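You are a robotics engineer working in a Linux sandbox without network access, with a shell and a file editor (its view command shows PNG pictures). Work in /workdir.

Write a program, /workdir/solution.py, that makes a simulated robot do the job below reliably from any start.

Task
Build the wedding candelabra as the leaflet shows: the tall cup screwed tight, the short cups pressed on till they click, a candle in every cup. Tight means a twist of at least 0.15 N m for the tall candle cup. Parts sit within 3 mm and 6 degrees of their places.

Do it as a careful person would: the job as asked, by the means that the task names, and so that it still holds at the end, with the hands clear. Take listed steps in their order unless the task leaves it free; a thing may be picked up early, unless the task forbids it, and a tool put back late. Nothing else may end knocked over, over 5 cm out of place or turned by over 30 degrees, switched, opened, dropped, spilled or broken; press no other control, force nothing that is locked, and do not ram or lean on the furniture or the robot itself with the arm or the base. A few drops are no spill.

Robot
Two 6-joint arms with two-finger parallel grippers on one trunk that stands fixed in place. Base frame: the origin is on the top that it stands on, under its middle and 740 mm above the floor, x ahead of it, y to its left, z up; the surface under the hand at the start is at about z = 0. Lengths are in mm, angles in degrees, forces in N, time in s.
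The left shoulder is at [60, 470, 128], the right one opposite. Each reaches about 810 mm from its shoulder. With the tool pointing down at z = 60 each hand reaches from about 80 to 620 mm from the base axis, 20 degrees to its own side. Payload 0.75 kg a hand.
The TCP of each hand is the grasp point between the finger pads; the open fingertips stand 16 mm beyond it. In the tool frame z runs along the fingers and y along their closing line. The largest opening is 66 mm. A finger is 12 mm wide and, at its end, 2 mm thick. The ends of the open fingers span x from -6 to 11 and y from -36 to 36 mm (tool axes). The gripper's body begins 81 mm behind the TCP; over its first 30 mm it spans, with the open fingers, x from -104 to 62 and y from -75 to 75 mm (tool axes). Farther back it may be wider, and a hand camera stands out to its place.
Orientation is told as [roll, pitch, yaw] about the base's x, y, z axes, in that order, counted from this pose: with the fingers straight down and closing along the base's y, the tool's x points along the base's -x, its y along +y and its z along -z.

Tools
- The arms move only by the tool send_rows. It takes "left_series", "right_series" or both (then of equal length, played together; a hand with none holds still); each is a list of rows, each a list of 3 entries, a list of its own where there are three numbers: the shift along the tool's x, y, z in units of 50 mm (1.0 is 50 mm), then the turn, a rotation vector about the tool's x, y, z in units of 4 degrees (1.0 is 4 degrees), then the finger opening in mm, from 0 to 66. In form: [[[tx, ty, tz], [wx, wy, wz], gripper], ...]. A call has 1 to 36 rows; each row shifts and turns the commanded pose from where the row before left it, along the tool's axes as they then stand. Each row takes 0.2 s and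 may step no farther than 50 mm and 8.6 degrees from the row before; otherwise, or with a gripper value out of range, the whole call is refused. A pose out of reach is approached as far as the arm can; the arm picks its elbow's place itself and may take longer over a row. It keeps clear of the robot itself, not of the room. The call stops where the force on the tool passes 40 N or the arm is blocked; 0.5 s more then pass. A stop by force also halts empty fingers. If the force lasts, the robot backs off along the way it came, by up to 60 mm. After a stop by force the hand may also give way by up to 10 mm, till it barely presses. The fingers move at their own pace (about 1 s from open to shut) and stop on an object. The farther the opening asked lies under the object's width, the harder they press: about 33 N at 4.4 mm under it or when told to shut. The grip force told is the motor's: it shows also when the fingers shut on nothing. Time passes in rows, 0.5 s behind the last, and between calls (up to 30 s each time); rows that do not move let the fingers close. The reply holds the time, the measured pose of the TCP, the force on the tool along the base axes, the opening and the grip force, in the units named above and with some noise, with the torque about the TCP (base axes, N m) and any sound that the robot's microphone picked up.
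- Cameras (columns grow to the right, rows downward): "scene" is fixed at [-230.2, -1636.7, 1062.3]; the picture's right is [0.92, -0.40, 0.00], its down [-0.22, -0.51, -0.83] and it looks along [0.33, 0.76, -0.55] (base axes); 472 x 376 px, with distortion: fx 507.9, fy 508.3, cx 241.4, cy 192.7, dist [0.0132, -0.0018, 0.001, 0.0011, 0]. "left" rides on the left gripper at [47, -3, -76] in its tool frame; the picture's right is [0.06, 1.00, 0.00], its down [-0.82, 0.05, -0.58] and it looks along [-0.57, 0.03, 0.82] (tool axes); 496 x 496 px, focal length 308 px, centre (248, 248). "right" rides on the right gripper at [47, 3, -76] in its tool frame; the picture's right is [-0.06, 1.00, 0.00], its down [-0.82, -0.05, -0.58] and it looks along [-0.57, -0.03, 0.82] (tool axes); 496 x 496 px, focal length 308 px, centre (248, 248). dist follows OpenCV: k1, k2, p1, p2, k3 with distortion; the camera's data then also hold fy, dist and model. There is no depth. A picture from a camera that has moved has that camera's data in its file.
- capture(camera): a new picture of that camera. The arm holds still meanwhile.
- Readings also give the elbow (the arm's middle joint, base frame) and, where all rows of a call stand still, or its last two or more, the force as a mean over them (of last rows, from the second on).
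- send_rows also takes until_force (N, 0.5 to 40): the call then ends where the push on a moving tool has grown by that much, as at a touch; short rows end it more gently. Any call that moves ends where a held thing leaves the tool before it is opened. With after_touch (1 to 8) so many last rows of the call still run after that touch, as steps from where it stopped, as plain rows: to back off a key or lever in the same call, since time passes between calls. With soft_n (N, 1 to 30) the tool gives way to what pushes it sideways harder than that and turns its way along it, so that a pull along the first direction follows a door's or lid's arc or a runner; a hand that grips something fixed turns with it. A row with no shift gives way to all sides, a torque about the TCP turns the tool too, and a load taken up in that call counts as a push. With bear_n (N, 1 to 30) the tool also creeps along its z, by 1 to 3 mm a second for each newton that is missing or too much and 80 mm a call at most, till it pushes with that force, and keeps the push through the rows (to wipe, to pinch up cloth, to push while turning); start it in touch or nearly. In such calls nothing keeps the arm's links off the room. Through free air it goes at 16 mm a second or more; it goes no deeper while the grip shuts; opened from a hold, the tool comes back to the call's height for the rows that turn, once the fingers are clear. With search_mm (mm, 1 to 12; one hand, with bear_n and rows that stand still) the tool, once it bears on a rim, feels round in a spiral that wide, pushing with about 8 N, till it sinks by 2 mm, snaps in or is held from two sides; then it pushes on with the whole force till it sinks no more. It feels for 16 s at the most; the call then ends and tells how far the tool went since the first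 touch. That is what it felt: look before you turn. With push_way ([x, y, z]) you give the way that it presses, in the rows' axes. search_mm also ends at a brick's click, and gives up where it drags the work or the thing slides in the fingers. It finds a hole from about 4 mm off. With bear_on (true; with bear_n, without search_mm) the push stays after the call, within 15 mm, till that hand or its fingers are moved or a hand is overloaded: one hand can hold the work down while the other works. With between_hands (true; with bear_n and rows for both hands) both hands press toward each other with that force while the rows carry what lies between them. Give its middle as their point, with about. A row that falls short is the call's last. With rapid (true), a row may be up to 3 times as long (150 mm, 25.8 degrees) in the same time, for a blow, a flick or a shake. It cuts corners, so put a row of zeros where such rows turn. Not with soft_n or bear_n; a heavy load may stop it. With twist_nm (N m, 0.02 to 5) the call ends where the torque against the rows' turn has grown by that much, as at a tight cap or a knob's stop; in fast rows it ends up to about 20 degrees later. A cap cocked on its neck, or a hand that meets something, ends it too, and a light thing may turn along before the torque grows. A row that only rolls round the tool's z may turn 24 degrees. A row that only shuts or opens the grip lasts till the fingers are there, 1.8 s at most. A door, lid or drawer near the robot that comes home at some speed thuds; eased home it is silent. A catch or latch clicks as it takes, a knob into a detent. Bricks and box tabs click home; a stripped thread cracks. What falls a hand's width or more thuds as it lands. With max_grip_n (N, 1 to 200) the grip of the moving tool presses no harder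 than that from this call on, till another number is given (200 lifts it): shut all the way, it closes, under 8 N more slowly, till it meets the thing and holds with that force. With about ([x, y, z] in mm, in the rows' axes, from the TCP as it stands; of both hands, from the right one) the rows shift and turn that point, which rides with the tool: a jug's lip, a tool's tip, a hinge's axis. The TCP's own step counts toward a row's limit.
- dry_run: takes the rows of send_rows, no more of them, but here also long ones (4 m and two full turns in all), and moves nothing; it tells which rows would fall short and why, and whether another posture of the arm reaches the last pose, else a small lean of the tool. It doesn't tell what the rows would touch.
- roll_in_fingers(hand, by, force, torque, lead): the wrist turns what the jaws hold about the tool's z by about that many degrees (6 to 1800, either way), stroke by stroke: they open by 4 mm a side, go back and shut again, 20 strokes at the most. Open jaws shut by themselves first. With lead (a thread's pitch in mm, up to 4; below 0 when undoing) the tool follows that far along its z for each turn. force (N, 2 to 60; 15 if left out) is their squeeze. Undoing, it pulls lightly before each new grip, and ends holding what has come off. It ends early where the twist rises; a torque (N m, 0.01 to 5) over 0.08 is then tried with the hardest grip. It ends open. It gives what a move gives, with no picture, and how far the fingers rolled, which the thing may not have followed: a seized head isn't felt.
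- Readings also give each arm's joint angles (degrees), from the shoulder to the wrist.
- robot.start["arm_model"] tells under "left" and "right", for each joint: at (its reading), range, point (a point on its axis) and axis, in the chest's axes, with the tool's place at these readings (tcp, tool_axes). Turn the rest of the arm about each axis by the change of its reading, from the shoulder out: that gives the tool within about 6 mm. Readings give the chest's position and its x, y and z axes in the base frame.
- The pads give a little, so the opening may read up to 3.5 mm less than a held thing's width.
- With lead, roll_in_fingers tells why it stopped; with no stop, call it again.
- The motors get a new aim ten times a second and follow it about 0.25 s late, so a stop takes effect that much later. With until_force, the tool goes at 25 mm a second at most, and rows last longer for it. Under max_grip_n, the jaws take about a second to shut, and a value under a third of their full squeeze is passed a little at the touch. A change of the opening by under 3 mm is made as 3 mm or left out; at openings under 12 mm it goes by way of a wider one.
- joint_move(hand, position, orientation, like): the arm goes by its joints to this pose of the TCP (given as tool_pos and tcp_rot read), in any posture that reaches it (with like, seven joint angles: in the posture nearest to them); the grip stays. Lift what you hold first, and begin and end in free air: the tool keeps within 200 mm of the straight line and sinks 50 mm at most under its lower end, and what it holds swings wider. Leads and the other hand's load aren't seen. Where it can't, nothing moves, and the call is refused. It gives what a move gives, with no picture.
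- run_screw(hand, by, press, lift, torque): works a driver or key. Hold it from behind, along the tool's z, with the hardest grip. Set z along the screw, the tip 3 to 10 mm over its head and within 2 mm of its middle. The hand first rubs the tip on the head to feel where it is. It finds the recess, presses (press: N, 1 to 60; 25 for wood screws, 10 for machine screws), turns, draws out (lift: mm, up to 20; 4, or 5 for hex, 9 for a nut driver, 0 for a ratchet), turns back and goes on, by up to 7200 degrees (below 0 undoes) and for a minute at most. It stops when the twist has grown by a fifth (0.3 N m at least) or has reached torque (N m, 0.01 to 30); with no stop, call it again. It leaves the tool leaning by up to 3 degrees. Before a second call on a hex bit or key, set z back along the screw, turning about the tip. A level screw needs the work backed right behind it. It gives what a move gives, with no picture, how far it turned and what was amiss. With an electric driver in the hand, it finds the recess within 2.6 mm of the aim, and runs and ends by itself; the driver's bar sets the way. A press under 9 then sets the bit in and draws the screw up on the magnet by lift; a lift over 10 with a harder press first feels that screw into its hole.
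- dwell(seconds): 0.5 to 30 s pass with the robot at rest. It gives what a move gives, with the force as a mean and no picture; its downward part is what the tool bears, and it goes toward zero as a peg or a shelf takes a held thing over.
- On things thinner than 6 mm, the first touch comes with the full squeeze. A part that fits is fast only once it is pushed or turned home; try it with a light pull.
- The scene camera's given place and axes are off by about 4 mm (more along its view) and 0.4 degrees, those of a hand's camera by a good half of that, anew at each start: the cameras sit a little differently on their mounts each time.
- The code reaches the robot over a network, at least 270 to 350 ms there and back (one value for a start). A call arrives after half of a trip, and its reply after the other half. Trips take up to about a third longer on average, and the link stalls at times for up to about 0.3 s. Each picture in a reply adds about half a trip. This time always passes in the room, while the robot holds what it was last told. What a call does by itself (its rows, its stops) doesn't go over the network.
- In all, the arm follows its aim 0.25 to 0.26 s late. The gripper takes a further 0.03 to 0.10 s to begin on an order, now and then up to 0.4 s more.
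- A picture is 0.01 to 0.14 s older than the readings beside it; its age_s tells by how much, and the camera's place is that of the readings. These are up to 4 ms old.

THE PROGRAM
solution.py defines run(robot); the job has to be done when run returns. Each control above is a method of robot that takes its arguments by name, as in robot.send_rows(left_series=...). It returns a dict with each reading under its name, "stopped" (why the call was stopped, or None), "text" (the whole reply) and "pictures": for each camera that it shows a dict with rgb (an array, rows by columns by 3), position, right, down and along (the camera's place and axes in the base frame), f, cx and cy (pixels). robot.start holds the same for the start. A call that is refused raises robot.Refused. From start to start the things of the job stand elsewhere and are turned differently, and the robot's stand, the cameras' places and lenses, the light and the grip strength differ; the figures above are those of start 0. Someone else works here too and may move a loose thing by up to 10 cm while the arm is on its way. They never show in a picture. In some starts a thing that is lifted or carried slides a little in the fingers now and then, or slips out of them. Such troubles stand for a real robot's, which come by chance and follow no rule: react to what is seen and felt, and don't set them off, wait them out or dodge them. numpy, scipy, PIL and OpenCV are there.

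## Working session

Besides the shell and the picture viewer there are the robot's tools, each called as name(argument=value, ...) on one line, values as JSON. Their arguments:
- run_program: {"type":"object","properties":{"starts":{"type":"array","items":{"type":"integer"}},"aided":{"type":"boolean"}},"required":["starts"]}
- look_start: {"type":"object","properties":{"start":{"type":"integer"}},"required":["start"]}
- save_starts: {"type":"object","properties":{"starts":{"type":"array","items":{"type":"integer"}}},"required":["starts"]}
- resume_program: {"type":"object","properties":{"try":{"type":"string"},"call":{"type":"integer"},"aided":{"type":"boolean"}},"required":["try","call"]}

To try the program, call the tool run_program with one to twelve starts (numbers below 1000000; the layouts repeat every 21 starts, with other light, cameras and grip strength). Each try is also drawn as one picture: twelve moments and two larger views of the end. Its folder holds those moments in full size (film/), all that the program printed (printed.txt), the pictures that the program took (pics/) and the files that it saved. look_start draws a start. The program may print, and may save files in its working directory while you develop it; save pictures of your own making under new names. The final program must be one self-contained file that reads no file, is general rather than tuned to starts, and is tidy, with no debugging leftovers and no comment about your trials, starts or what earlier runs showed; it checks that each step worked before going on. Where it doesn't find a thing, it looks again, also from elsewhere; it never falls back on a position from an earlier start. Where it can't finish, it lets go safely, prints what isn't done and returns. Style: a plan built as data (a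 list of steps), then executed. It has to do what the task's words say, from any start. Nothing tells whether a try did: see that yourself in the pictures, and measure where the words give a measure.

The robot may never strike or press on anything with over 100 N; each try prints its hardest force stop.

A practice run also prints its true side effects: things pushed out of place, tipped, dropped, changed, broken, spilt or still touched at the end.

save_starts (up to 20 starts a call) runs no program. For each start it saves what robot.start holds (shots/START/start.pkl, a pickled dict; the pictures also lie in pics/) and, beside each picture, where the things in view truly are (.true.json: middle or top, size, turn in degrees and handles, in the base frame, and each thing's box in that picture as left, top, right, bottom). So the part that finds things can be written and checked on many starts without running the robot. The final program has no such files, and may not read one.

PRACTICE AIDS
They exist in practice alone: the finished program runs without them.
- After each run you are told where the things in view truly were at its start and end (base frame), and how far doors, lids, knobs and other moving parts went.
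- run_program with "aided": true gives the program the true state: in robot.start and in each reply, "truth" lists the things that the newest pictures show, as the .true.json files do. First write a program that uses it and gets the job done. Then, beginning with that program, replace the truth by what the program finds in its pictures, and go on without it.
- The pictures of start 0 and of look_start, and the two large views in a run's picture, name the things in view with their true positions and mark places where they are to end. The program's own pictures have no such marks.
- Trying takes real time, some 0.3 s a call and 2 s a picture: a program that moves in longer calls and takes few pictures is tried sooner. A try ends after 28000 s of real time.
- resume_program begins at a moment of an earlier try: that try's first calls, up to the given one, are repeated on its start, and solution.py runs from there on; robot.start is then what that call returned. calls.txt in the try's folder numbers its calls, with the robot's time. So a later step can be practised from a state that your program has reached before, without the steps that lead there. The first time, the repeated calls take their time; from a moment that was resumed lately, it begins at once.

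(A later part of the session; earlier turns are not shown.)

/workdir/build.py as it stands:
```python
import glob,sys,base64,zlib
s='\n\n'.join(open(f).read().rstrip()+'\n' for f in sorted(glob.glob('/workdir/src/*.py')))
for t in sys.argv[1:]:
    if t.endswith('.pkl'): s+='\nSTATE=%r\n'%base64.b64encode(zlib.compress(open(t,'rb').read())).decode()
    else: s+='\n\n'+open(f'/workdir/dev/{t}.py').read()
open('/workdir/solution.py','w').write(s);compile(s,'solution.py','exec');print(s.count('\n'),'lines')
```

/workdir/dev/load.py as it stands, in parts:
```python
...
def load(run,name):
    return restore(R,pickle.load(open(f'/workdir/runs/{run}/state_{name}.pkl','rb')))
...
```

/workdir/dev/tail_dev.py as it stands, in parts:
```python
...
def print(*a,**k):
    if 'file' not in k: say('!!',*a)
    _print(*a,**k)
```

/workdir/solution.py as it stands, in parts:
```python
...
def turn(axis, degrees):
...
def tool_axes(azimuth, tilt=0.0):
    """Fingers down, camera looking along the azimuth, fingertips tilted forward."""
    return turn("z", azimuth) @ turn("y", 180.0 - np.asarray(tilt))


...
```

```bash
cd /workdir && cat src/90_plan.py; cat dev/tail_dev.py | head -120
```

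```text
# ---------------------------------------------------------------- the steps

@dataclass(eq=False)
class Step:
    name: str
    shape: Shape
    seat: np.ndarray            # where the part belongs, in the plinth's frame
    guides: list                # (shape, height) of what it is aimed at, the coarser one first
    gates: tuple                # the heights above its seat at which the way in narrows
    rest: float = 2.5           # how far above its seat it may come to rest, before it is fastened
    tilts: tuple = None         # the tilts at which it may be held, if not all will do
    prepare: Callable = None
    secure: Callable = None     # what is done to it before it is let go
    fasten: Callable = None     # and after that

    @property
    def entry(self):
        return self.gates[0]


def first_step_with(shape):
    return next(step for step in PLAN if step.shape is shape)


def relay(bench, move):
    take(bench, move)
    set_down(bench, move.arm, move.place)


def stand_up(bench, thing):
    """Sets a part that has fallen over on its foot again, if a hand can get at it."""
    for _ in range(2):
        move = thing.lies and plan_righting(bench, thing)
        if move:
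            relay(bench, move)


def make_room(bench):
    """Moves aside the parts that the hands could not take any more once the candelabra's arms are on."""
    for thing in [thing for shape in (TALL_CUP, SHORT_CUP, DISH, CANDLE) for thing in bench.loose(shape)]:
        shape, step = thing.shape, first_step_with(thing.shape)
        last = max(i for i, other in enumerate(PLAN) if other.shape is (SHORT_CUP if shape is CANDLE else shape))
        bulk = [Thing(other.shape, bench.seat(other)).bulk for other in PLAN[:last + 1] if other not in bench.mounted]
        costs = [taking_costs(bench, arm, thing, grip, bulk).min() + cost
                 for arm in bench.arms.values() for grip, cost in grips_on(thing, step.tilts or TILTS[shape])]
        if min(costs) > (8 if shape is CANDLE else 4):
            move = plan_relay(bench, thing, bench.seat(step), step.entry, step.tilts, bulk[:1])
            if move:
                relay(bench, move)


def clear_round(bench, thing):
    """Moves away a close neighbour of a part that no hand can get at."""
    neighbours = [other for shape in PARTS for other in bench.loose(shape) if 0 < norm(other.xy - thing.xy) < 150]
    for other in sorted(neighbours, key=lambda other: norm(other.xy - thing.xy)):
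        step = first_step_with(other.shape)
        move = plan_relay(bench, other, bench.seat(step), step.entry, step.tilts, [(*thing.xy, 110, 0)])
        if move:
            return relay(bench, move)


def fetch(bench, step):
    """Takes up a part for the step; one that is badly placed for it is first brought to a better spot."""
    def direct(things):
        return cheapest(plan_move(bench, thing, bench.seat(step), step.entry, SHOULDER, step.tilts) for thing in things)

    for thing in bench.standing():
        stand_up(bench, thing)
    left = [thing for thing in bench.things if thing.shape is step.shape and not thing.placed]
    if not left:
        raise Trouble(f"no {step.shape.name} is to be seen")
    things = bench.loose(step.shape)
    move = direct(things)
    if move is None or move.cost > 6:
        detour = cheapest(plan_relay(bench, thing, bench.seat(step), step.entry, step.tilts) for thing in things[:2])
        if detour and (move is None or detour.cost + 3 < move.cost):
            relay(bench, detour)
            move = direct([detour.thing])
    if move is None:
        clear_round(bench, left[0])
        bench.lose(left[0])
        raise Trouble(f"no hand can bring a {step.shape.name} to its place")
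    take(bench, move)


def put_in(bench, arm, step):
    thing = arm.held
    place = sight_seat(bench, arm, step)
    for other in bench.arms.values():
        other.clicked = False
    insert(arm, place, step.gates, step.rest)
    pose = shift(z=max(height_over(arm, place) - 1, 0)) @ place
    if step.secure:
        step.secure(arm)
    bench.mounted[step], thing.placed = thing, True
    let_go(arm, place if arm.clicked else pose)


def confirm(bench, thing):
    """Looks whether a part stands in its place: from where the nearer hand is, and failing that from above."""
    arm = min(bench.arms.values(), key=lambda arm: norm(arm.pose[:2, 3] - thing.xy))
    for look in (lambda: [arm.look()], lambda: bench.orbit(bench.arms["right"], np.r_[thing.xy, 110], OVERVIEW)):
        spread = (1.2, 1.2, 1.2, 0, 0, 2 * bool(thing.shape.period))
        pose, quality = fit(thing.shape, thing.pose, look(), spread, bench.standing(thing))
        if quality > 0.4:
            thing.pose = pose
            return
    bench.lose(thing)
    raise Trouble(f"the {thing.shape.name} is not seen in its place")


def mount(bench, step):
    """Does what is left to do of a step."""
    if step not in bench.mounted:
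        if not bench.holder:
            if step.prepare:
                step.prepare(bench)
            fetch(bench, step)
        put_in(bench, bench.holder, step)
    confirm(bench, bench.mounted[step])
    if step.fasten:
        step.fasten(bench, bench.mounted[step])
        confirm(bench, bench.mounted[step])


def back_off(bench):
    """After trouble: notes whether a part has left the fingers, and lifts the hands."""
    for arm in bench.arms.values():
        if arm.held:
            arm.set_fingers(0)
            if arm.gap < 10:
                arm.held.pose = arm.pose
                bench.lose(arm.held)
                arm.held = None
        elif arm.opening < 10 < arm.gap:
            arm.set_fingers(arm.gap + 9)
        arm.goal = arm.pose
        rise(arm, max(230 - arm.goal[2, 3], 0))


def look_round(bench):
    """Surveys the work place; failing that, from other stations."""
    for turned in (0, -8, 8):
        try:
            return bench.survey(turned)
        except Trouble as trouble:
            print(f"looking round: {trouble}")
    raise Trouble("the work place cannot be made out")


def carry_out(bench, step):
    """Tries a step till it is done. A part that is still held gets one more try before all is looked at anew."""
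    for attempt in range(7):
        try:
            if attempt:
                back_off(bench)
                if not (attempt % 2 and bench.holder and bench.holder.held.shape is step.shape):
                    if bench.holder:
                        put_aside(bench, bench.holder)
                    bench.resight_stand()
                    bench.search()
            return mount(bench, step)
        except Trouble as trouble:
            print(f"{step.name}: {trouble}")
    raise Trouble(f"the {step.name} cannot be put in its place")


# ---------------------------------------------------------------- the plan

HUB = POST_TOP - 14
ARMS = {name: shift(*ARM_ENDS[i]) for name, i in (("far", 0), ("left", 1), ("right", 3), ("near", 2))}
CUPS = [(name, end, SHORT_CUP, HUB + STEP_TOP) for name, end in ARMS.items()]
CUPS.insert(2, ("middle", shift(), TALL_CUP, POST_TOP))
PLAN = [
    Step("rose ring", RING, shift(z=PLINTH_TOP), [(POST, 0)], (STUD_TOP - PLINTH_TOP, 8)),
    Step("column", COLUMN, shift(z=DOME_TOP), [(POST, 0)], (STUD_TOP - DOME_TOP, POST_TOP - DOME_TOP), rest=5),
    Step("crosspiece", CROSSPIECE, shift(z=HUB), [(COLUMN, DOME_TOP), (POST, 0)], (STUD_TOP - HUB, POST_TOP - HUB),
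         prepare=make_room),
    Step("tall cup", TALL_CUP, shift(z=POST_TOP), [(CROSSPIECE, HUB)], (STUD_TOP - POST_TOP,), rest=10, tilts=(0,),
         prepare=Bench.resight_stand, secure=start_thread, fasten=screw_tight),
    *[Step(f"{name} drip dish", DISH, end @ shift(z=HUB + PAN_TOP), [(ARM_END, HUB)],
           (PIN_TOP - PAN_TOP, STEP_TOP - PAN_TOP), prepare=Bench.resight_stand if name == "far" else None)
      for name, end in ARMS.items()],
    *[Step(f"{name} short cup", SHORT_CUP, end @ shift(z=HUB + STEP_TOP), [(DISH, HUB + PAN_TOP), (ARM_END, HUB)],
           (PIN_TOP - STEP_TOP,), rest=7, tilts=(10, 0, 20), secure=push_down, fasten=press_home)
      for name, end in ARMS.items()],
    *[Step(f"{name} candle", CANDLE, end @ shift(z=z + cup.height - 22), [(cup, z)], (22,), rest=6)
      for name, end, cup, z in CUPS],
]


def run(robot):
    bench, steps = Bench(robot), list(PLAN)
    try:
        look_round(bench)
        while steps:
            carry_out(bench, steps[0])
            steps.pop(0)
    except Trouble as trouble:
        print(f"Giving up: {trouble}. Not done: {', '.join(step.name for step in steps)}.")
        with suppress(Trouble):
            back_off(bench)
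            if bench.holder:
                put_aside(bench, bench.holder)
    for arm in bench.arms.values():
        with suppress(Trouble):
            bench.park(arm)
# ---- development harness
import pickle,time,os,traceback,base64,zlib
np.set_printoptions(suppress=True,precision=1,linewidth=220,floatmode='fixed')
class DEV: calls=0;raw=[];log=None;n=0;truth=None;quiet=True;views=[]
def say(*a):
    if DEV.log is None: DEV.log=open('log.txt','w')
    print(*a,file=DEV.log,flush=True)
class Spy:
    def __init__(s,robot): s._r=robot;s.start=robot.start;s.Refused=robot.Refused;DEV.truth=robot.start.get('truth')
    def __getattr__(s,name):
        def f(**k):
            r=getattr(s._r,name)(**k);DEV.calls+=1
            if r.get('truth'): DEV.truth=r['truth']
            return r
        return f
SKIP=('left_','right_','chest','clock','right joints allow','left joints allow');_call=Arm.call
def call(self,control,**k):
    t=_call(self,control,**k);r=self.reply;s=self.side
    DEV.raw.append((DEV.calls,s,control,self.command.copy(),self.goal.copy(),{a[len(s)+1:]:b for a,b in r.items() if a.startswith(s)},r['clock'],self.held and self.held.shape.name,self.heading.copy()))
    extra={a:b for a,b in k.items() if 'series' not in a and control!='joint_move'};n=len(k.get(s+'_series',[]))
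    odd=control not in('send_rows','joint_move') or r['stopped'] or any(not l.startswith(SKIP) for l in t.split('\n') if l.strip()) and control=='send_rows' 
    if not DEV.quiet or odd:
        pt=self.held.pose[:3,3] if self.held else MIDDLE;az=turn('z',-np.degrees(self.joints[0]))
        say(f'#{DEV.calls} {s[0]} n{n} at',apply(self.pose,pt),'miss',apply(az,self.miss(pt)),'F',apply(az,r[s+'_contact_force']),'S%.1f'%self.support,'gap',self.gap,('q6 %.1f cmd %.1f Mz %.2f'%(np.degrees(self.joints[5]),np.degrees(inverse(s,self.command)[5]),r[s+'_moment'][2]) if abs(r[s+'_moment'][2])>.2 or 'twist_nm' in k else ''),extra or '',('\n     '+' '.join(l for l in t.split('\n') if not l.startswith(SKIP))[:420]) if odd else '')
    return t
Arm.call=call
_identify,_sight_held=identify,sight_held
def identify(shape,guess,lying,views,others):
    quiet,DEV.quiet=DEV.quiet,True;t,q=_identify(shape,guess,lying,views,others);DEV.quiet=quiet
    if not quiet and q>.35:
        say('   identify',shape.name,'lying' if lying else '','->',t.shape.name,'q%.2f'%q,t.xy,'lean %.0f'%lean_of(t.pose))
        if q>.5: fit(t.shape,t.pose,nearest_views(views,shape,guess),(0,)*6)
    return t,q
def sight_held(arm):
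    quiet,DEV.quiet=DEV.quiet,True;before=arm.held.pose
    try: v=_sight_held(arm)
    finally: DEV.quiet=quiet
    if not quiet:
        d=untwist(arm.held.pose@inv(before))
        say(f'#{DEV.calls} held',arm.held.shape.name,'moved',d,'SLID' if norm(d[:3])>4 or norm(d[3:])>4 else '','q',' '.join('%.2f'%q for q in (DEV.qs[-29],max(DEV.qs[-28:-16]),max(DEV.qs[-16:]))))
    return v
DEV.qs=[]
_fit=fit
def fit(shape,pose,views,spread,others=(),pivot=np.eye(4)):
    p,q=_fit(shape,pose,views,spread,others,pivot);DEV.qs.append(q)
    if not DEV.quiet and views:
        DEV.n+=1;say(f'   fit{DEV.n} {shape.name} q{q:.2f} d',untwist(inv(pose@pivot)@p@pivot),'at',p[:3,3],f'lean {lean_of(p):.1f} yaw {yaw_of(p):.1f}')
        ims=[]
        for v in views[:3]:
            im=cv2.resize(v.image,None,fx=2,fy=2,interpolation=cv2.INTER_CUBIC)
            P,_=shape.edges(apply(inv(p),v.camera[:3,3]));u=v.project(apply(p,P))
            if not len(u): continue
            for (x,y),o in zip((u+.5)*2-.5,v.shows(u)):
                if 0<=x<990 and 0<=y<990: im[int(y+.5),int(x+.5)]=(0,255,255) if o else (255,0,0)
            u=u.clip(0,495);h=int(np.clip(np.ptp(u,axis=0).max()*.6+15,50,248));x,y=np.int32(np.clip((u.min(0)+u.max(0))/2,h,496-h))*2
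            ims.append(cv2.resize(im[y-2*h:y+2*h,x-2*h:x+2*h],(400,400),interpolation=cv2.INTER_AREA))
        if ims: cv2.imwrite(f'fit{DEV.n:03d}.jpg',np.hstack(ims)[...,::-1],[1,92])
        DEV.views.append((DEV.n,shape.name,pose,p,q,[(v.arm.side,v.joints,v.gap,getattr(v,'number',None)) for v in views],spread,pivot))
    return p,q
_look=Arm.look
def look(self):
    v=_look(self);v.number=DEV.calls
    if not DEV.quiet and DEV.truth:
        p=self.pose[:2,3];T=sorted(DEV.truth,key=lambda t:norm(np.array(t['centre'][:2])-p))[:3]
        say(f'#{DEV.calls} look',*[(t['name'][-10:],t['centre'],t['yaw'],t['tilt']) for t in T])
    return v
Arm.look=look
NAMES={s.name:s for s in(SLAB,RACK,*PARTS)}
def state_of(b,**more):
    return dict(calls=DEV.calls,arms={k:dict({n:getattr(a,n) for n in a.__dict__ if n not in('robot','reply','held','side')},held=a.held and b.things.index(a.held)) for k,a in b.arms.items()},
        things=[(t.shape.name,t.pose,t.placed) for t in b.things],P=np.float16(b.clutter.points),mounted={PLAN.index(s):b.things.index(t) for s,t in b.mounted.items()},spots=b.spots,**more)
def save(b,name,**more):
    pickle.dump(state_of(b,**more),open(f'state_{name}.pkl','wb'));say(f'== state {name} at call {DEV.calls}')
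def restore(robot,d):
    b=Bench.__new__(Bench);b.things=[Thing(NAMES[n],p,f) for n,p,f in d['things']];b.plinth=b.things[0];b.spots=d['spots'];b.arms={};b.lost=[]
    for k,v in d['arms'].items():
        a=b.arms[k]=Arm.__new__(Arm);a.clicked=False;a.failed=[];a.__dict__.update(v,robot=robot,side=k,reply=robot.start);a.held=v['held'] and b.things[v['held']]
    b.clutter=Clutter(np.float64(d['P']),[]);b.mounted={PLAN[i]:b.things[j] for i,j in d['mounted'].items()}
    DEV.calls=d['calls'];return b
def begin(robot):
    robot=Spy(robot)
    if 'STATE' in globals(): b=restore(robot,pickle.loads(zlib.decompress(base64.b64decode(STATE))))
    else:
        b=Bench(robot);t=time.process_time();look_round(b);say('survey',[sum(t.shape is s for t in b.things) for s in PARTS],'cpu %.0f'%(time.process_time()-t),'clock',b.arms['left'].reply['clock']);save(b,'survey')
    DEV.quiet=False;return b
def finish(): pickle.dump((DEV.raw,DEV.views),open('raw.pkl','wb'))
def wrap_fn(name,fmt):
    f=globals()[name]
    def g(*a,**k):
        say('>>',name,fmt(*a,**k) if fmt else '');return f(*a,**k)
    g.__name__=name;globals()[name]=g
wrap_fn('take',lambda b,m:f"{m.thing.shape.name} {m.arm.side} {m.thing.pose[:3,3]} {polar(m.arm.side,m.thing.pose@m.spin@m.grip)} -> {polar(m.arm.side,m.place@m.grip)} cost {m.cost:.1f}")
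wrap_fn('insert',lambda a,p,g,r:f"{a.held.shape.name} {p[:3,3]} held {untwist(a.held.pose@tool_axes(0))}")
wrap_fn('let_go',lambda a,p:f"{a.held.shape.name} at {p[:3,3]} off {(a.pose@a.held.pose)[:3,3]-p[:3,3]}")
for n in('push_down','set_down','back_off','press_home','sight_seat','screw_tight','confirm','put_aside'): wrap_fn(n,None)
for s in PLAN:
    if s.fasten: s.fasten=globals()[s.fasten.__name__]
    if s.secure: s.secure=globals()[s.secure.__name__]
_print=print
def print(*a,**k):
    if 'file' not in k: say('!!',*a)
    _print(*a,**k)
```

```bash
cd /workdir && cat dev/tail_all.py && python3 build.py tail_dev tail_all && wc -l solution.py && cat dev/dig.py | head -30
```

```text
_carry,_run,_survey=carry_out,run,Bench.survey
def carry_out(b,step):
    i=PLAN.index(step)
    if step in b.mounted or i>=LAST: return
    say('STEP',i,step.name,'clock',max(a.reply['clock'] for a in b.arms.values()));_carry(b,step);save(b,str(i))
def run(robot):
    global Bench
    try:
        b=begin(robot);b.survey=lambda t:None;keep=Bench;Bench=lambda r:b
        _run(robot)
    except Exception as e: say(traceback.format_exc());_print('EXC',repr(e))
    finish()
LAST=99
2023 lines
2023 solution.py
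import sys,glob,re,os
for d in sorted(glob.glob(f'/workdir/runs/{sys.argv[1]}_start*'),key=lambda s:int(s.split('start')[1])):
    f=d+'/log.txt'
    if not os.path.exists(f): print(d,'no log');continue
    L=open(f).read().split('\n');st=[l for l in L if l.startswith('== state')]
    print('--',os.path.basename(d),[l for l in L if l.startswith('survey')][:1],st[-1:] ,'takes',sum(l.startswith('>> take') for l in L))
    last=None
    for i,l in enumerate(L):
        if l.startswith('!!') or re.match(r'\w*(Error|Trouble|Refused)',l.split('.')[-1] if ':' in l and l.startswith(('solution','__main__')) else l) or ('heard' in l and 'snap' not in l):
            if l!=last: print('   ',i+1,l.strip()[:200])
            last=l
```

run_program(starts=[95], aided=true)

```text
start 95: the program ran to its end; ended at 2083 s after 1325 calls; force stops 0; side effects: none; picture: runs/040_start95/film.png
truly, at the start (base frame, mm): marble plinth middle [409.0, -133.0, 58.0], turned -92.0 degrees; rose ring middle [429.0, -298.0, 19.0], turned 94.0 degrees; candelabra column middle [224.0, -415.0, 28.0], turned 59.0 degrees; candelabra crosspiece middle [212.0, -235.0, 18.0], turned -79.0 degrees; drip dish middle [144.0, 21.0, 7.0], turned 59.0 degrees; drip dish middle [155.0, 122.0, 7.0], turned 12.0 degrees; drip dish middle [235.0, 122.0, 7.0], turned -4.0 degrees; drip dish middle [319.0, 213.0, 7.0], turned -162.0 degrees; dinner candle middle [460.0, -11.0, 63.0], turned -77.0 degrees; dinner candle middle [449.0, 38.0, 63.0], turned -77.0 degrees; dinner candle middle [438.0, 87.0, 63.0], turned -77.0 degrees; dinner candle middle [427.0, 136.0, 63.0], turned -77.0 degrees; dinner candle middle [416.0, 184.0, 63.0], turned -77.0 degrees; tall candle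 cup middle [342.0, -442.0, 30.0], turned 162.0 degrees; short candle cup middle [291.0, -84.0, 20.0], turned 34.0 degrees; short candle cup middle [89.0, -58.0, 20.0], turned 67.0 degrees
truly, at the end (base frame, mm): marble plinth middle [409.0, -134.0, 58.0], turned -93.0 degrees; rose ring middle [410.0, -134.0, 43.0], turned 87.0 degrees; candelabra column middle [410.0, -134.0, 62.0], turned 75.0 degrees; candelabra crosspiece middle [409.0, -135.0, 108.0], turned -93.0 degrees; drip dish middle [494.0, -139.0, 118.0], turned 18.0 degrees; drip dish middle [413.0, -50.0, 118.0], turned -1.0 degrees; drip dish middle [405.0, -220.0, 118.0], turned -26.0 degrees; drip dish middle [324.0, -130.0, 118.0], turned 85.0 degrees; dinner candle middle [493.0, -139.0, 189.0], turned -90.0 degrees; dinner candle middle [324.0, -130.0, 189.0], turned -100.0 degrees; dinner candle middle [404.0, -220.0, 189.0], turned -140.0 degrees; dinner candle middle [410.0, -134.0, 198.0], turned -130.0 degrees; dinner candle middle [413.0, -49.0, 189.0], turned -101.0 degrees; tall candle cup middle [409.0, -134.0, 135.0], turned 176.0 degrees; short candle cup middle [494.0, -139.0, 136.0], turned 21.0 degrees; short candle cup middle [324.0, -130.0, 136.0], turned 114.0 degrees
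right drip dish: the drip dish is not where it was
```

```bash
cd /workdir && cp bak/solution_038.py solution.py && cut -d' ' -f4- runs/039_start95/calls.txt | sort | uniq -c | head; cat runs/039_start95/printed.txt; ls runs/039_start95/pics | sed -n '1,6p'; cat dev/strip.py; python3 - <<'E'
import json,glob
import numpy as np
L=[l.split() for l in open('/workdir/runs/039_start95/calls.txt')]
fs=sorted(glob.glob('/workdir/runs/039_start95/pics/*.json'))
print(json.load(open(fs[5])))
caps=[(int(l[0]),float(l[1])) for l in L if l[3]=='capture']
print(len(caps),len(fs))
E
```

```text
    222 capture
      5 joint_move
   2321 send_rows
near drip dish: the left arm stopped short: stopped in row 1 (left hand): the force on the tool passed its limit at 48 N (the readings are from after the stop); the commanded pose is now the measured one
left short cup: the short cup does not go in
far candle: the candle does not go in
right candle: the candle does not go in
000_left.json
000_left.png
000_right.json
000_right.png
000_scene.json
000_scene.png
import sys
sys.path.insert(0,'/workdir/dev'); from load import *
from load import _print
run=sys.argv[1]
ims=[cv2.imread(pic_of(run,int(n))) for n in sys.argv[2:]]
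while len(ims)%3: ims.append(ims[0]*0)
cv2.imwrite('/workdir/view/strip.png',np.vstack([np.hstack(ims[i:i+3]) for i in range(0,len(ims),3)]))
{'position': [259.0, -583.5, 354.6], 'right': [0.4704, 0.8821, -0.0248], 'down': [0.8556, -0.449, 0.2575], 'along': [0.216, -0.1424, -0.966], 'f': 308.2, 'cx': 248.0, 'cy': 248.0, 'age_s': 0.109}
222 225
```

```bash
cd /workdir && cat src/40_arm.py
```

```text
# ---------------------------------------------------------------- the arms

OPEN = 66.0
ROW_GRAIN = np.array([0.1, 0.1, 0.1, 0.01, 0.01, 0.01])     # the robot rounds each row to this
WAIST, LIFT, ELBOW, WRIST, ROLL = 0, 1, 2, 4, 5
# how far each joint stays behind its command: under the arm's weight, and for friction
SAG, FRICTION = np.radians([0, -1.82, -0.69, 0, -4.0, 0]), np.radians([0.22, 0.78, 0.48, 0.21, 0.26, 0.23])


def weight_on(joints, push=0.0):
    """The torque (kg m) that the arm's weight puts on each joint, while the tool pushes down on something."""
    _, shoulder, elbow, _, wrist, _ = np.moveaxis(joints, -1, 0)
    borne = push / 9810
    hand = (0.09 - borne * HAND) * np.sin(shoulder + elbow + wrist)
    forearm = (0.42 - borne * FOREARM) * np.sin(shoulder + elbow) + hand
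    upper_arm = ((0.13 - borne * ELBOW_OFFSET) * np.cos(shoulder) + (0.66 - borne * UPPER_ARM) * np.sin(shoulder)
                 + forearm)
    return np.stack([0 * hand, upper_arm, forearm, 0 * hand, hand, 0 * hand], -1)


class Arm:
    """One arm. All poses given to it and taken from it are true ones, corrected by its calibration."""

    # joint offsets, shift and lean of the foot, shift and turn of the camera, give of shoulder, elbow and wrist
    ERROR_SPREAD = np.array([2.0] * 6 + [4, 4, 4, 0.3, 0.3] + [2, 2, 3, 0.25, 0.25, 0.25] + [0.5, 0.5, 1.0])

    def __init__(self, robot, side):
        self.robot, self.side, self.reply = robot, side, robot.start
        self.errors = np.zeros(len(self.ERROR_SPREAD))
        self.opening, self.held, self.clicked, self.failed = OPEN, None, False, []
        self.camera_bias = shift(*((self.reading @ mount_of(side))[:3, 3] - robot.start["pictures"][side]["position"]))
        self.goal, self.aim, self.command = self.pose, self.joints, self.reading
        self.heading, self.lag = np.zeros(6), np.zeros(6)

    # ---- where it is

    @property
    def reading(self):
        roll, pitch, yaw = self.reply[self.side + "_tcp_rot"]
        axes = turn("z", yaw) @ turn("y", pitch) @ turn("x", roll) @ tool_axes(0)
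        return shift(*self.reply[self.side + "_tool_pos"]) @ axes

    @property
    def gap(self):
        return self.reply[self.side + "_finger_gap"]

    @property
    def joints(self):
        return inverse(self.side, self.reading)

    @property
    def pose(self):
        return self.true_pose(self.joints)

    @property
    def mount(self):
        return shift(*self.errors[11:14]) @ mount_of(self.side) @ twist(np.r_[MIDDLE, self.errors[14:17]])

    @property
    def support(self):
        """The upward force on the tool, from the shoulder's torque; it includes that joint's friction."""
        lever = (self.reading[:3, 3] - SHOULDER[self.side]) / 1000
        torque = np.cross(lever, self.reply[self.side + "_contact_force"]) + self.reply[self.side + "_moment"]
        return (torque[0] * lever[1] - torque[1] * lever[0]) / (lever[:2] @ lever[:2])

    @property
    def twisting(self):
        """The torque with which the tool turns clockwise, seen from above; it includes the last joint's friction."""
        return self.reply[self.side + "_moment"][2]

    def deflection(self, joints):
        """How far the joints truly are from their readings, in radians."""
        return np.radians(self.errors[:6] + weight_on(joints) * np.insert(self.errors[17:], [0, 2, 3], 0))

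    def foot(self):
        shoulder = shift(*SHOULDER[self.side])
        return shoulder @ twist(np.r_[self.errors[6:11], 0]) @ inv(shoulder)

    def true_pose(self, joints):
        return self.foot() @ forward(self.side, joints + self.deflection(joints))

    def joints_for(self, pose):
        """The joint readings at which the tool truly has this pose."""
        true = inverse(self.side, inv(self.foot()) @ pose)
        return true - self.deflection(true - self.deflection(true))

    def reaches(self, poses):
        joints = self.joints_for(poses)
        return ((joints > JOINT_MIN) & (joints < JOINT_MAX)).all(-1)

    def clears_foot(self, poses):
        """Whether the hand stays off the arm's own foot; unturned and leaning away it can come nearest."""
        joints = self.joints_for(poses)
        poses = forward(self.side, joints)
        tilt, spin = -np.degrees(np.arcsin(poses[..., 2, 0])), np.degrees(joints[..., ROLL])
        unturned = np.interp(tilt, (-25, -15, 0, 14), (129, 127, 141, 194))
        nearest = np.minimum(unturned + 0.9 * abs(spin), 188 + abs(tilt))
        return (poses[..., 2, 3] > 110) | (norm(poses[..., :2, 3] - SHOULDER[self.side][:2]) > nearest)

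    def miss(self, point=MIDDLE):
        """How far a point that rides with the tool is from where the goal would have it."""
        return apply(self.pose, point) - apply(self.goal, point)

    def grips(self, shape):
        return -6 < self.gap - shape.width < 3.5

    def look(self):
        return View(self, self.robot.capture(camera=self.side)["pictures"][self.side])

    # ---- moving it

    def call(self, control, **arguments):
        try:
            self.reply = getattr(self.robot, control)(**arguments)
        except self.robot.Refused as refusal:
            self.command = self.reading
            raise Trouble(f"the robot refuses: {refusal}") from refusal
        self.clicked |= any(sound in self.reply["text"] for sound in ("snap", "click"))
        return self.reply["text"]

    def anchor(self):
        """Makes the commanded pose known again, and such that the arm stays where it is."""
        self.goal, self.aim, self.heading, self.lag = self.pose, self.joints, np.zeros(6), np.zeros(6)
        self.command = forward(self.side, self.aim + SAG * weight_on(self.aim))
        angles = Rotation.from_matrix((self.command @ tool_axes(0))[:3, :3]).as_euler("xyz", degrees=True)
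        self.call("joint_move", hand=self.side, position=self.command[:3, 3].tolist(), orientation=angles.tolist(),
                  like=self.reply[self.side + "_joint angles"])

    def send(self, commands, **options):
        """Plays commanded poses, in as many rows as they need."""
        rows = []
        for command in commands:
            step = untwist(inv(self.command) @ command)
            for left in range(int(max(norm(step[:3]) / 48, norm(step[3:]) / 8.4)) + 1, 0, -1):
                rows.append(np.round(untwist(inv(self.command) @ command) / left / ROW_GRAIN) * ROW_GRAIN)
                self.command = self.command @ twist(rows[-1])
        rows = [[(row[:3] / 50).tolist(), (row[3:] / 4).tolist(), self.opening] for row in rows]
        for first in range(0, len(rows), 36):
            text = self.call("send_rows", **{self.side + "_series": rows[first:first + 36]}, **options)
            short = self.reply["stopped"] or ("out of reach" if "out of reach" in text else None)
            if short:
                self.anchor()
                if "twist_nm" in options and "torque grew" in short:
                    return
                raise Trouble(f"the {self.side} arm stopped short: {short}")

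    def drive(self, aims, push=0.0, **options):
        """Takes the joints through the aims, leading each by its sag and, the way it turns, by its friction."""
        commands = []
        for aim in aims:
            turning = abs(aim - self.aim) > 0.0008
            self.heading = np.where(turning, np.sign(aim - self.aim), self.heading)
            self.aim = np.where(turning, aim, self.aim)
            commands.append(aim + SAG * weight_on(aim, push) + FRICTION * self.heading + self.lag)
        self.send(forward(self.side, np.array(commands)), **options)

    def follow(self, poses):
        self.goal = poses[-1]
        self.drive(self.joints_for(np.array(poses)))

    def learn(self, gain=0.5, joints=(LIFT, ELBOW, WRIST)):
        """Adds a share of the joints' present miss to their lead."""
        self.lag = (self.lag + gain * (self.aim - self.joints) * np.isin(range(6), joints)).clip(-0.03, 0.03)

    def slope(self, joint, point):
        """How a point that rides with the tool moves for a radian of one joint."""
        return (apply(self.true_pose(self.joints + 1e-4 * np.eye(6)[joint]), point) - apply(self.pose, point)) / 1e-4

    def turn_only(self, turns, kept=()):
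        """Turns some joints, {joint: radians}, from where they are. The others rest; the kept ones keep their aims."""
        self.aim, self.heading = np.where(np.isin(range(6), kept), self.aim, self.joints), np.zeros(6)
        self.drive([self.aim + [turns.get(joint, 0.0) for joint in range(6)]])

    def roll_to(self, degrees, **options):
        """Turns the last joint alone."""
        aims = np.tile(self.aim, (int(abs(degrees - np.degrees(self.aim[ROLL])) / 8.2) + 1, 1))
        aims[:, ROLL] = np.linspace(self.aim[ROLL], np.radians(degrees), len(aims) + 1)[1:]
        self.goal = self.true_pose(aims[-1])
        self.drive(aims, **options)

    def align(self, point, target, tolerance, tries=8):
        """Brings a point that rides with the tool over a target, by the waist and the wrist alone."""
        for attempt in range(tries):
            slopes = np.array([self.slope(joint, point)[:2] for joint in (WAIST, WRIST)])
            turns = np.linalg.solve(slopes.T, target - apply(self.pose, point)[:2])
            turns = {joint: np.clip(angle, -0.03, 0.03) for joint, angle, slope in zip((WAIST, WRIST), turns, slopes)
                     if abs(angle) * norm(slope) > tolerance}
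            if not turns:
                return
            self.turn_only(turns, (LIFT, ELBOW) if attempt else ())
            self.learn(0.5, list(turns))

    def set_fingers(self, opening, force=None):
        self.opening = float(np.clip(opening, 0, OPEN))
        self.send([self.command], **({"max_grip_n": force} if force else {}))
```

```bash
cd /workdir && grep -n joint_move runs/039_start95/calls.txt; python3 - <<'E'
import json,glob,os
import numpy as np
L=[l.split() for l in open('/workdir/runs/039_start95/calls.txt')]
fs=sorted(glob.glob('/workdir/runs/039_start95/pics/*.json'))[3:]
caps=[(int(l[0]),float(l[1])) for l in L if l[3]=='capture']
last=0
for (n,t),f in zip(caps,fs):
    j=json.load(open(f))
    if n>560 and (n-last>12 or 640<n<760): print(n,t,os.path.basename(f)[:-5],np.round(j['position']),'gap',n-last)
    last=n
E
```

```text
1:1 0.9 s joint_move
2:2 1.9 s joint_move
519:519 867.1 s joint_move
540:540 889.8 s joint_move
689:689 1112.1 s joint_move
587 961.6 2129_left [193.  40. 156.] gap 18
636 1026.6 2176_right [ 354. -191.  308.] gap 32
648 1045.1 2195_right [ 360. -187.  333.] gap 9
651 1056.9 2200_left [378. 137. 200.] gap 3
653 1061.3 220_right [ 326. -139.  239.] gap 2
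655 1065.3 2214_left [190.  40. 155.] gap 2
678 1089.8 2234_right [ 185. -104.  191.] gap 23
682 1104.5 2262_right [ 187. -102.  168.] gap 4
694 1131.1 2264_right [ 285. -250.  297.] gap 12
696 1134.1 2266_right [ 331. -325.  296.] gap 2
698 1136.5 2268_right [ 341. -265.  299.] gap 2
702 1151.9 2521_right [ 338. -260.  279.] gap 4
713 1170.3 2523_right [ 333. -324.  298.] gap 11
733 1208.7 2525_right [ 284. -249.  300.] gap 20
756 1234.9 2527_right [ 341. -263.  299.] gap 23
758 1241.1 2558_right [ 335. -262.  323.] gap 2
803 1289.7 2579_left [288.  50. 276.] gap 41
823 1316.2 2583_left [287. -48. 284.] gap 17
900 1403.3 282_right [ 181. -428.  154.] gap 71
927 1436.2 289_right [ 366. -135.  249.] gap 23
1292 1819.5 377_right [406. -64. 197.] gap 359
1363 1897.9 423_right [ 333. -137.  248.] gap 65
1393 1941.0 474_right [ 361. -169.  232.] gap 26
1408 1960.1 476_right [ 332. -280.  334.] gap 15
1433 1987.7 478_right [ 256. -198.  334.] gap 25
1469 2033.9 497_right [ 364. -211.  272.] gap 30
1489 2064.2 521_right [411. -83. 279.] gap 16
1554 2140.1 603_right [ 255. -196.  333.] gap 59
1579 2171.0 616_right [127. -40. 117.] gap 21
1844 2454.0 641_right [ 440. -174.  221.] gap 258
1992 2613.4 656_right [ 414. -126.  229.] gap 142
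2012 2647.2 691_right [ 376. -101.  220.] gap 16
2038 2681.7 709_right [ 314. -241.  212.] gap 20
2055 2713.8 734_right [ 344. -269.  200.] gap 14
2075 2753.6 738_left [260. 234. 118.] gap 20
2096 2777.6 751_right [ 333. -282.  331.] gap 21
2121 2812.7 770_left [195.   1. 120.] gap 19
2139 2853.4 815_right [ 190. -115.  119.] gap 14
2159 2892.7 817_right [ 299. -207.  232.] gap 20
2187 2923.2 819_right [ 247. -130.  236.] gap 28
2444 3194.4 883_right [ 277. -352.  130.] gap 251
2481 3237.2 961_right [ 440. -181.  247.] gap 31
2500 3270.6 965_right [261. -43. 136.] gap 15
2546 3323.8 995_right [ 368. -100.  237.] gap 40
```

```bash
cd /workdir && python3 - <<'E'
import json,glob,os
import numpy as np
fs=sorted(glob.glob('/workdir/runs/039_start95/pics/*.json'),key=lambda f:int(os.path.basename(f).split('_')[0]))[3:]
last=0
for f in fs:
    n=int(os.path.basename(f).split('_')[0]);j=json.load(open(f))
    if n>730 and (n-last>45 or n<830) or 640<n<740: print(os.path.basename(f)[:-5],np.round(j['position']),np.round(j['along'],2),'gap',n-last)
    last=n
E
```

```text
641_right [ 440. -174.  221.] [ 0.65  0.38 -0.65] gap 19
644_right [121.  70. 115.] [ 0.43  0.64 -0.63] gap 3
652_right [117.  70. 113.] [ 0.42  0.63 -0.65] gap 8
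654_right [367. -70. 224.] [ 0.47  0.58 -0.66] gap 2
656_right [ 414. -126.  229.] [ 0.47  0.59 -0.65] gap 2
658_right [ 377. -100.  228.] [ 0.48  0.59 -0.65] gap 2
691_right [ 376. -101.  220.] [ 0.49  0.59 -0.64] gap 33
694_right [203.  53.  98.] [ 0.35  0.84 -0.41] gap 3
703_right [205.  53.  95.] [ 0.35  0.83 -0.44] gap 9
707_right [ 364. -318.  237.] [ 0.68  0.61 -0.41] gap 4
709_right [ 314. -241.  212.] [ 0.67  0.62 -0.41] gap 2
711_right [ 346. -270.  214.] [ 0.68  0.61 -0.41] gap 2
734_right [ 344. -269.  200.] [ 0.67  0.62 -0.4 ] gap 23
738_left [260. 234. 118.] [ 0.74 -0.27 -0.62] gap 4
751_right [ 333. -282.  331.] [ 0.4   0.71 -0.58] gap 13
753_right [ 255. -201.  332.] [ 0.77  0.29 -0.57] gap 2
755_right [ 233. -302.  294.] [ 0.71  0.62 -0.34] gap 2
759_left [285. 268. 109.] [ 0.41 -0.67 -0.63] gap 4
770_left [195.   1. 120.] [ 0.28 -0.73 -0.63] gap 11
791_right [ 189. -116.  114.] [ 0.29  0.71 -0.64] gap 21
815_right [ 190. -115.  119.] [ 0.29  0.7  -0.65] gap 24
817_right [ 299. -207.  232.] [ 0.62  0.44 -0.65] gap 2
819_right [ 247. -130.  236.] [ 0.63  0.44 -0.64] gap 2
821_right [ 274. -168.  232.] [ 0.62  0.44 -0.65] gap 2
961_right [ 440. -181.  247.] [ 0.66  0.5  -0.57] gap 72
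1358_right [368. -95. 291.] [ 0.59  0.62 -0.52] gap 363
1430_right [ 362. -101.  236.] [ 0.62  0.64 -0.46] gap 66
1623_right [ 299. -164.  268.] [ 0.34  0.46 -0.82] gap 59
1916_right [ 428. -182.  281.] [ 0.74  0.51 -0.44] gap 260
2065_right [ 433. -181.  323.] [ 0.75  0.48 -0.46] gap 143
2521_right [ 338. -260.  279.] [ 0.74  0.52 -0.43] gap 253
```

```bash
cd /workdir && sed -n 680,694p runs/039_start95/calls.txt | tr '\n' ';'; python3 - <<'E'
import cv2,numpy as np
d='/workdir/runs/039_start95/pics/'
ims=[cv2.imread(d+n+'.png') for n in('738_left','759_left','770_left')]
cv2.imwrite('/workdir/view/strip.png',np.hstack(ims))
E
```

```text
680 1103.2 s send_rows;681 1104.2 s send_rows;682 1104.5 s capture;683 1105.7 s send_rows;684 1106.7 s send_rows;685 1107.7 s send_rows;686 1108.8 s send_rows;687 1109.8 s send_rows;688 1111.1 s send_rows;689 1112.1 s joint_move;690 1113.1 s send_rows;691 1121.0 s send_rows;692 1125.6 s send_rows;693 1130.8 s send_rows;694 1131.1 s capture;
```

View /workdir/view/strip.png

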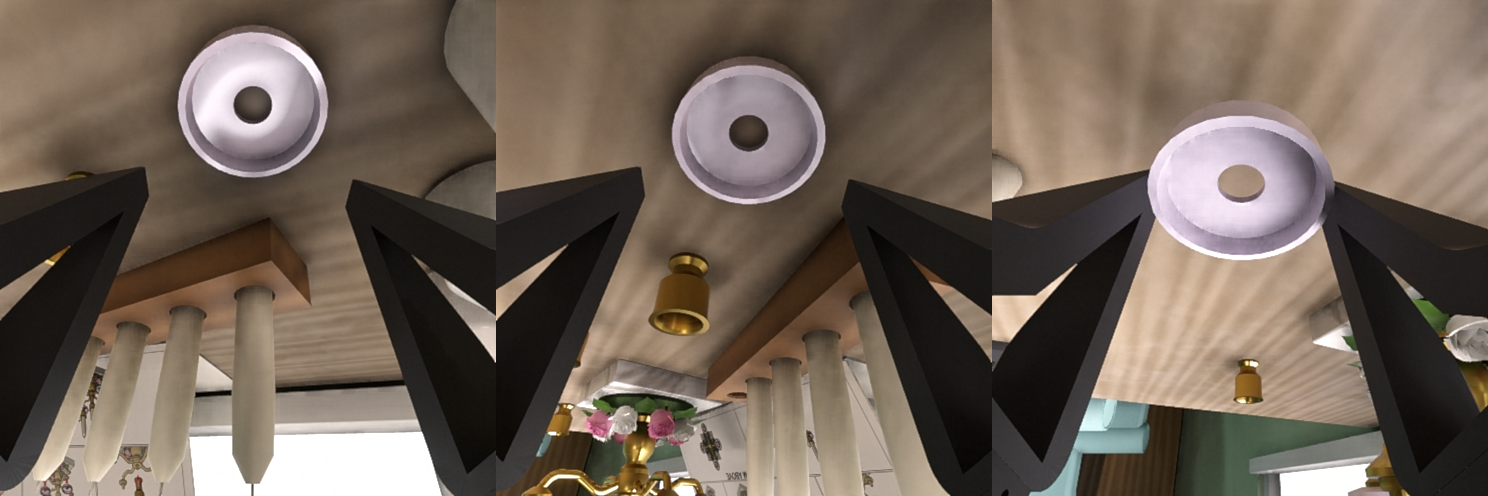

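```bash
cd /workdir && cat > dev/tail_probe.py <<'E'
def run(robot):
    np.set_printoptions(suppress=True,precision=1,linewidth=200)
    def show(r,tag):
        print(tag,r['left_tool_pos'],r['left_tcp_rot'],'F',r['left_contact_force'],'M',r['left_moment'],'q',r['left_joint angles'],'elbow',r['left_elbow'],r['left_finger_gap'],r.get('stopped'))
    r=robot.start;show(r,'start')
    for c in('left','scene','right'): r=robot.capture(camera=c)
    for i in range(8):
        roll,pitch,yaw=r['left_tcp_rot'];R=(turn('z',yaw)@turn('y',pitch)@turn('x',roll)@tool_axes(0))[:3,:3]
        d=R.T@np.array([0,0,-2.0])
        r=robot.send_rows(left_series=[[(d/50).tolist(),[0,0,0],r['left_finger_gap']]]);show(r,i)
        if r['stopped']: break
    for c in('left','scene'): r=robot.capture(camera=c)
E
python3 build.py tail_probe; tail -3 solution.py
```

```text
1918 lines
        r=robot.send_rows(left_series=[[(d/50).tolist(),[0,0,0],r['left_finger_gap']]]);show(r,i)
        if r['stopped']: break
    for c in('left','scene'): r=robot.capture(camera=c)
```

resume_program(try="039_start95", call=687, aided=true)

```text
start 95: the program crashed; ended at 1111 s after 3 calls; force stops 0; side effects: cd posy is still touched; picture: runs/041_start95/film.png
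truly, at the start (base frame, mm): marble plinth middle [409.0, -133.0, 58.0], turned -92.0 degrees; rose ring middle [429.0, -298.0, 19.0], turned 94.0 degrees; candelabra column middle [224.0, -415.0, 28.0], turned 59.0 degrees; candelabra crosspiece middle [212.0, -235.0, 18.0], turned -79.0 degrees; drip dish middle [144.0, 21.0, 7.0], turned 59.0 degrees; drip dish middle [155.0, 122.0, 7.0], turned 12.0 degrees; drip dish middle [235.0, 122.0, 7.0], turned -4.0 degrees; drip dish middle [319.0, 213.0, 7.0], turned -162.0 degrees; dinner candle middle [460.0, -11.0, 63.0], turned -77.0 degrees; dinner candle middle [449.0, 38.0, 63.0], turned -77.0 degrees; dinner candle middle [438.0, 87.0, 63.0], turned -77.0 degrees; dinner candle middle [427.0, 136.0, 63.0], turned -77.0 degrees; dinner candle middle [416.0, 184.0, 63.0], turned -77.0 degrees; tall candle cup middle [342.0, -442.0, 30.0], turned 162.0 degrees; short candle cup middle [291.0, -84.0, 20.0], turned 34.0 degrees; short candle cup middle [89.0, -58.0, 20.0], turned 67.0 degrees
truly, at the end (base frame, mm): marble plinth middle [408.0, -137.0, 58.0], turned -95.0 degrees; rose ring middle [409.0, -136.0, 43.0], turned 86.0 degrees; candelabra column middle [409.0, -137.0, 62.0], turned 42.0 degrees; candelabra crosspiece middle [409.0, -136.0, 108.0], turned -94.0 degrees; drip dish middle [493.0, -143.0, 118.0], turned 15.0 degrees; drip dish middle [416.0, -52.0, 118.0], turned 8.0 degrees; drip dish middle [403.0, -221.0, 118.0], turned -30.0 degrees; drip dish middle [319.0, 213.0, 7.0], turned -162.0 degrees; dinner candle middle [124.0, -130.0, 55.0], turned -48.0 degrees; dinner candle middle [448.0, 38.0, 63.0], turned -78.0 degrees; dinner candle middle [438.0, 87.0, 63.0], turned -78.0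 degrees; dinner candle middle [427.0, 135.0, 63.0], turned -78.0 degrees; dinner candle middle [416.0, 184.0, 63.0], turned -78.0 degrees; tall candle cup middle [408.0, -137.0, 135.0], turned 173.0 degrees; short candle cup middle [340.0, -321.0, 20.0], turned 15.0 degrees; short candle cup middle [89.0, -58.0, 20.0], turned 67.0 degrees
start [322.0, 212.2, 58.7] [-0.4, -16.4, -22.6] F [0.6, -2.9, 5.9] M [0.67, 0.02, 0.11] q [48.1, 2.3, 0.0, 123.4, -10.4, 39.7, 32.6] elbow [108.0, 417.0, 424.9] 65.9 None
Traceback (most recent call last):
  File "solution.py", line 1914, in run
    roll,pitch,yaw=r['left_tcp_rot'];R=(turn('z',yaw)@turn('y',pitch)@turn('x',roll)@tool_axes(0))[:3,:3]
                   ~^^^^^^^^^^^^^^^^
KeyError: 'left_tcp_rot'
```

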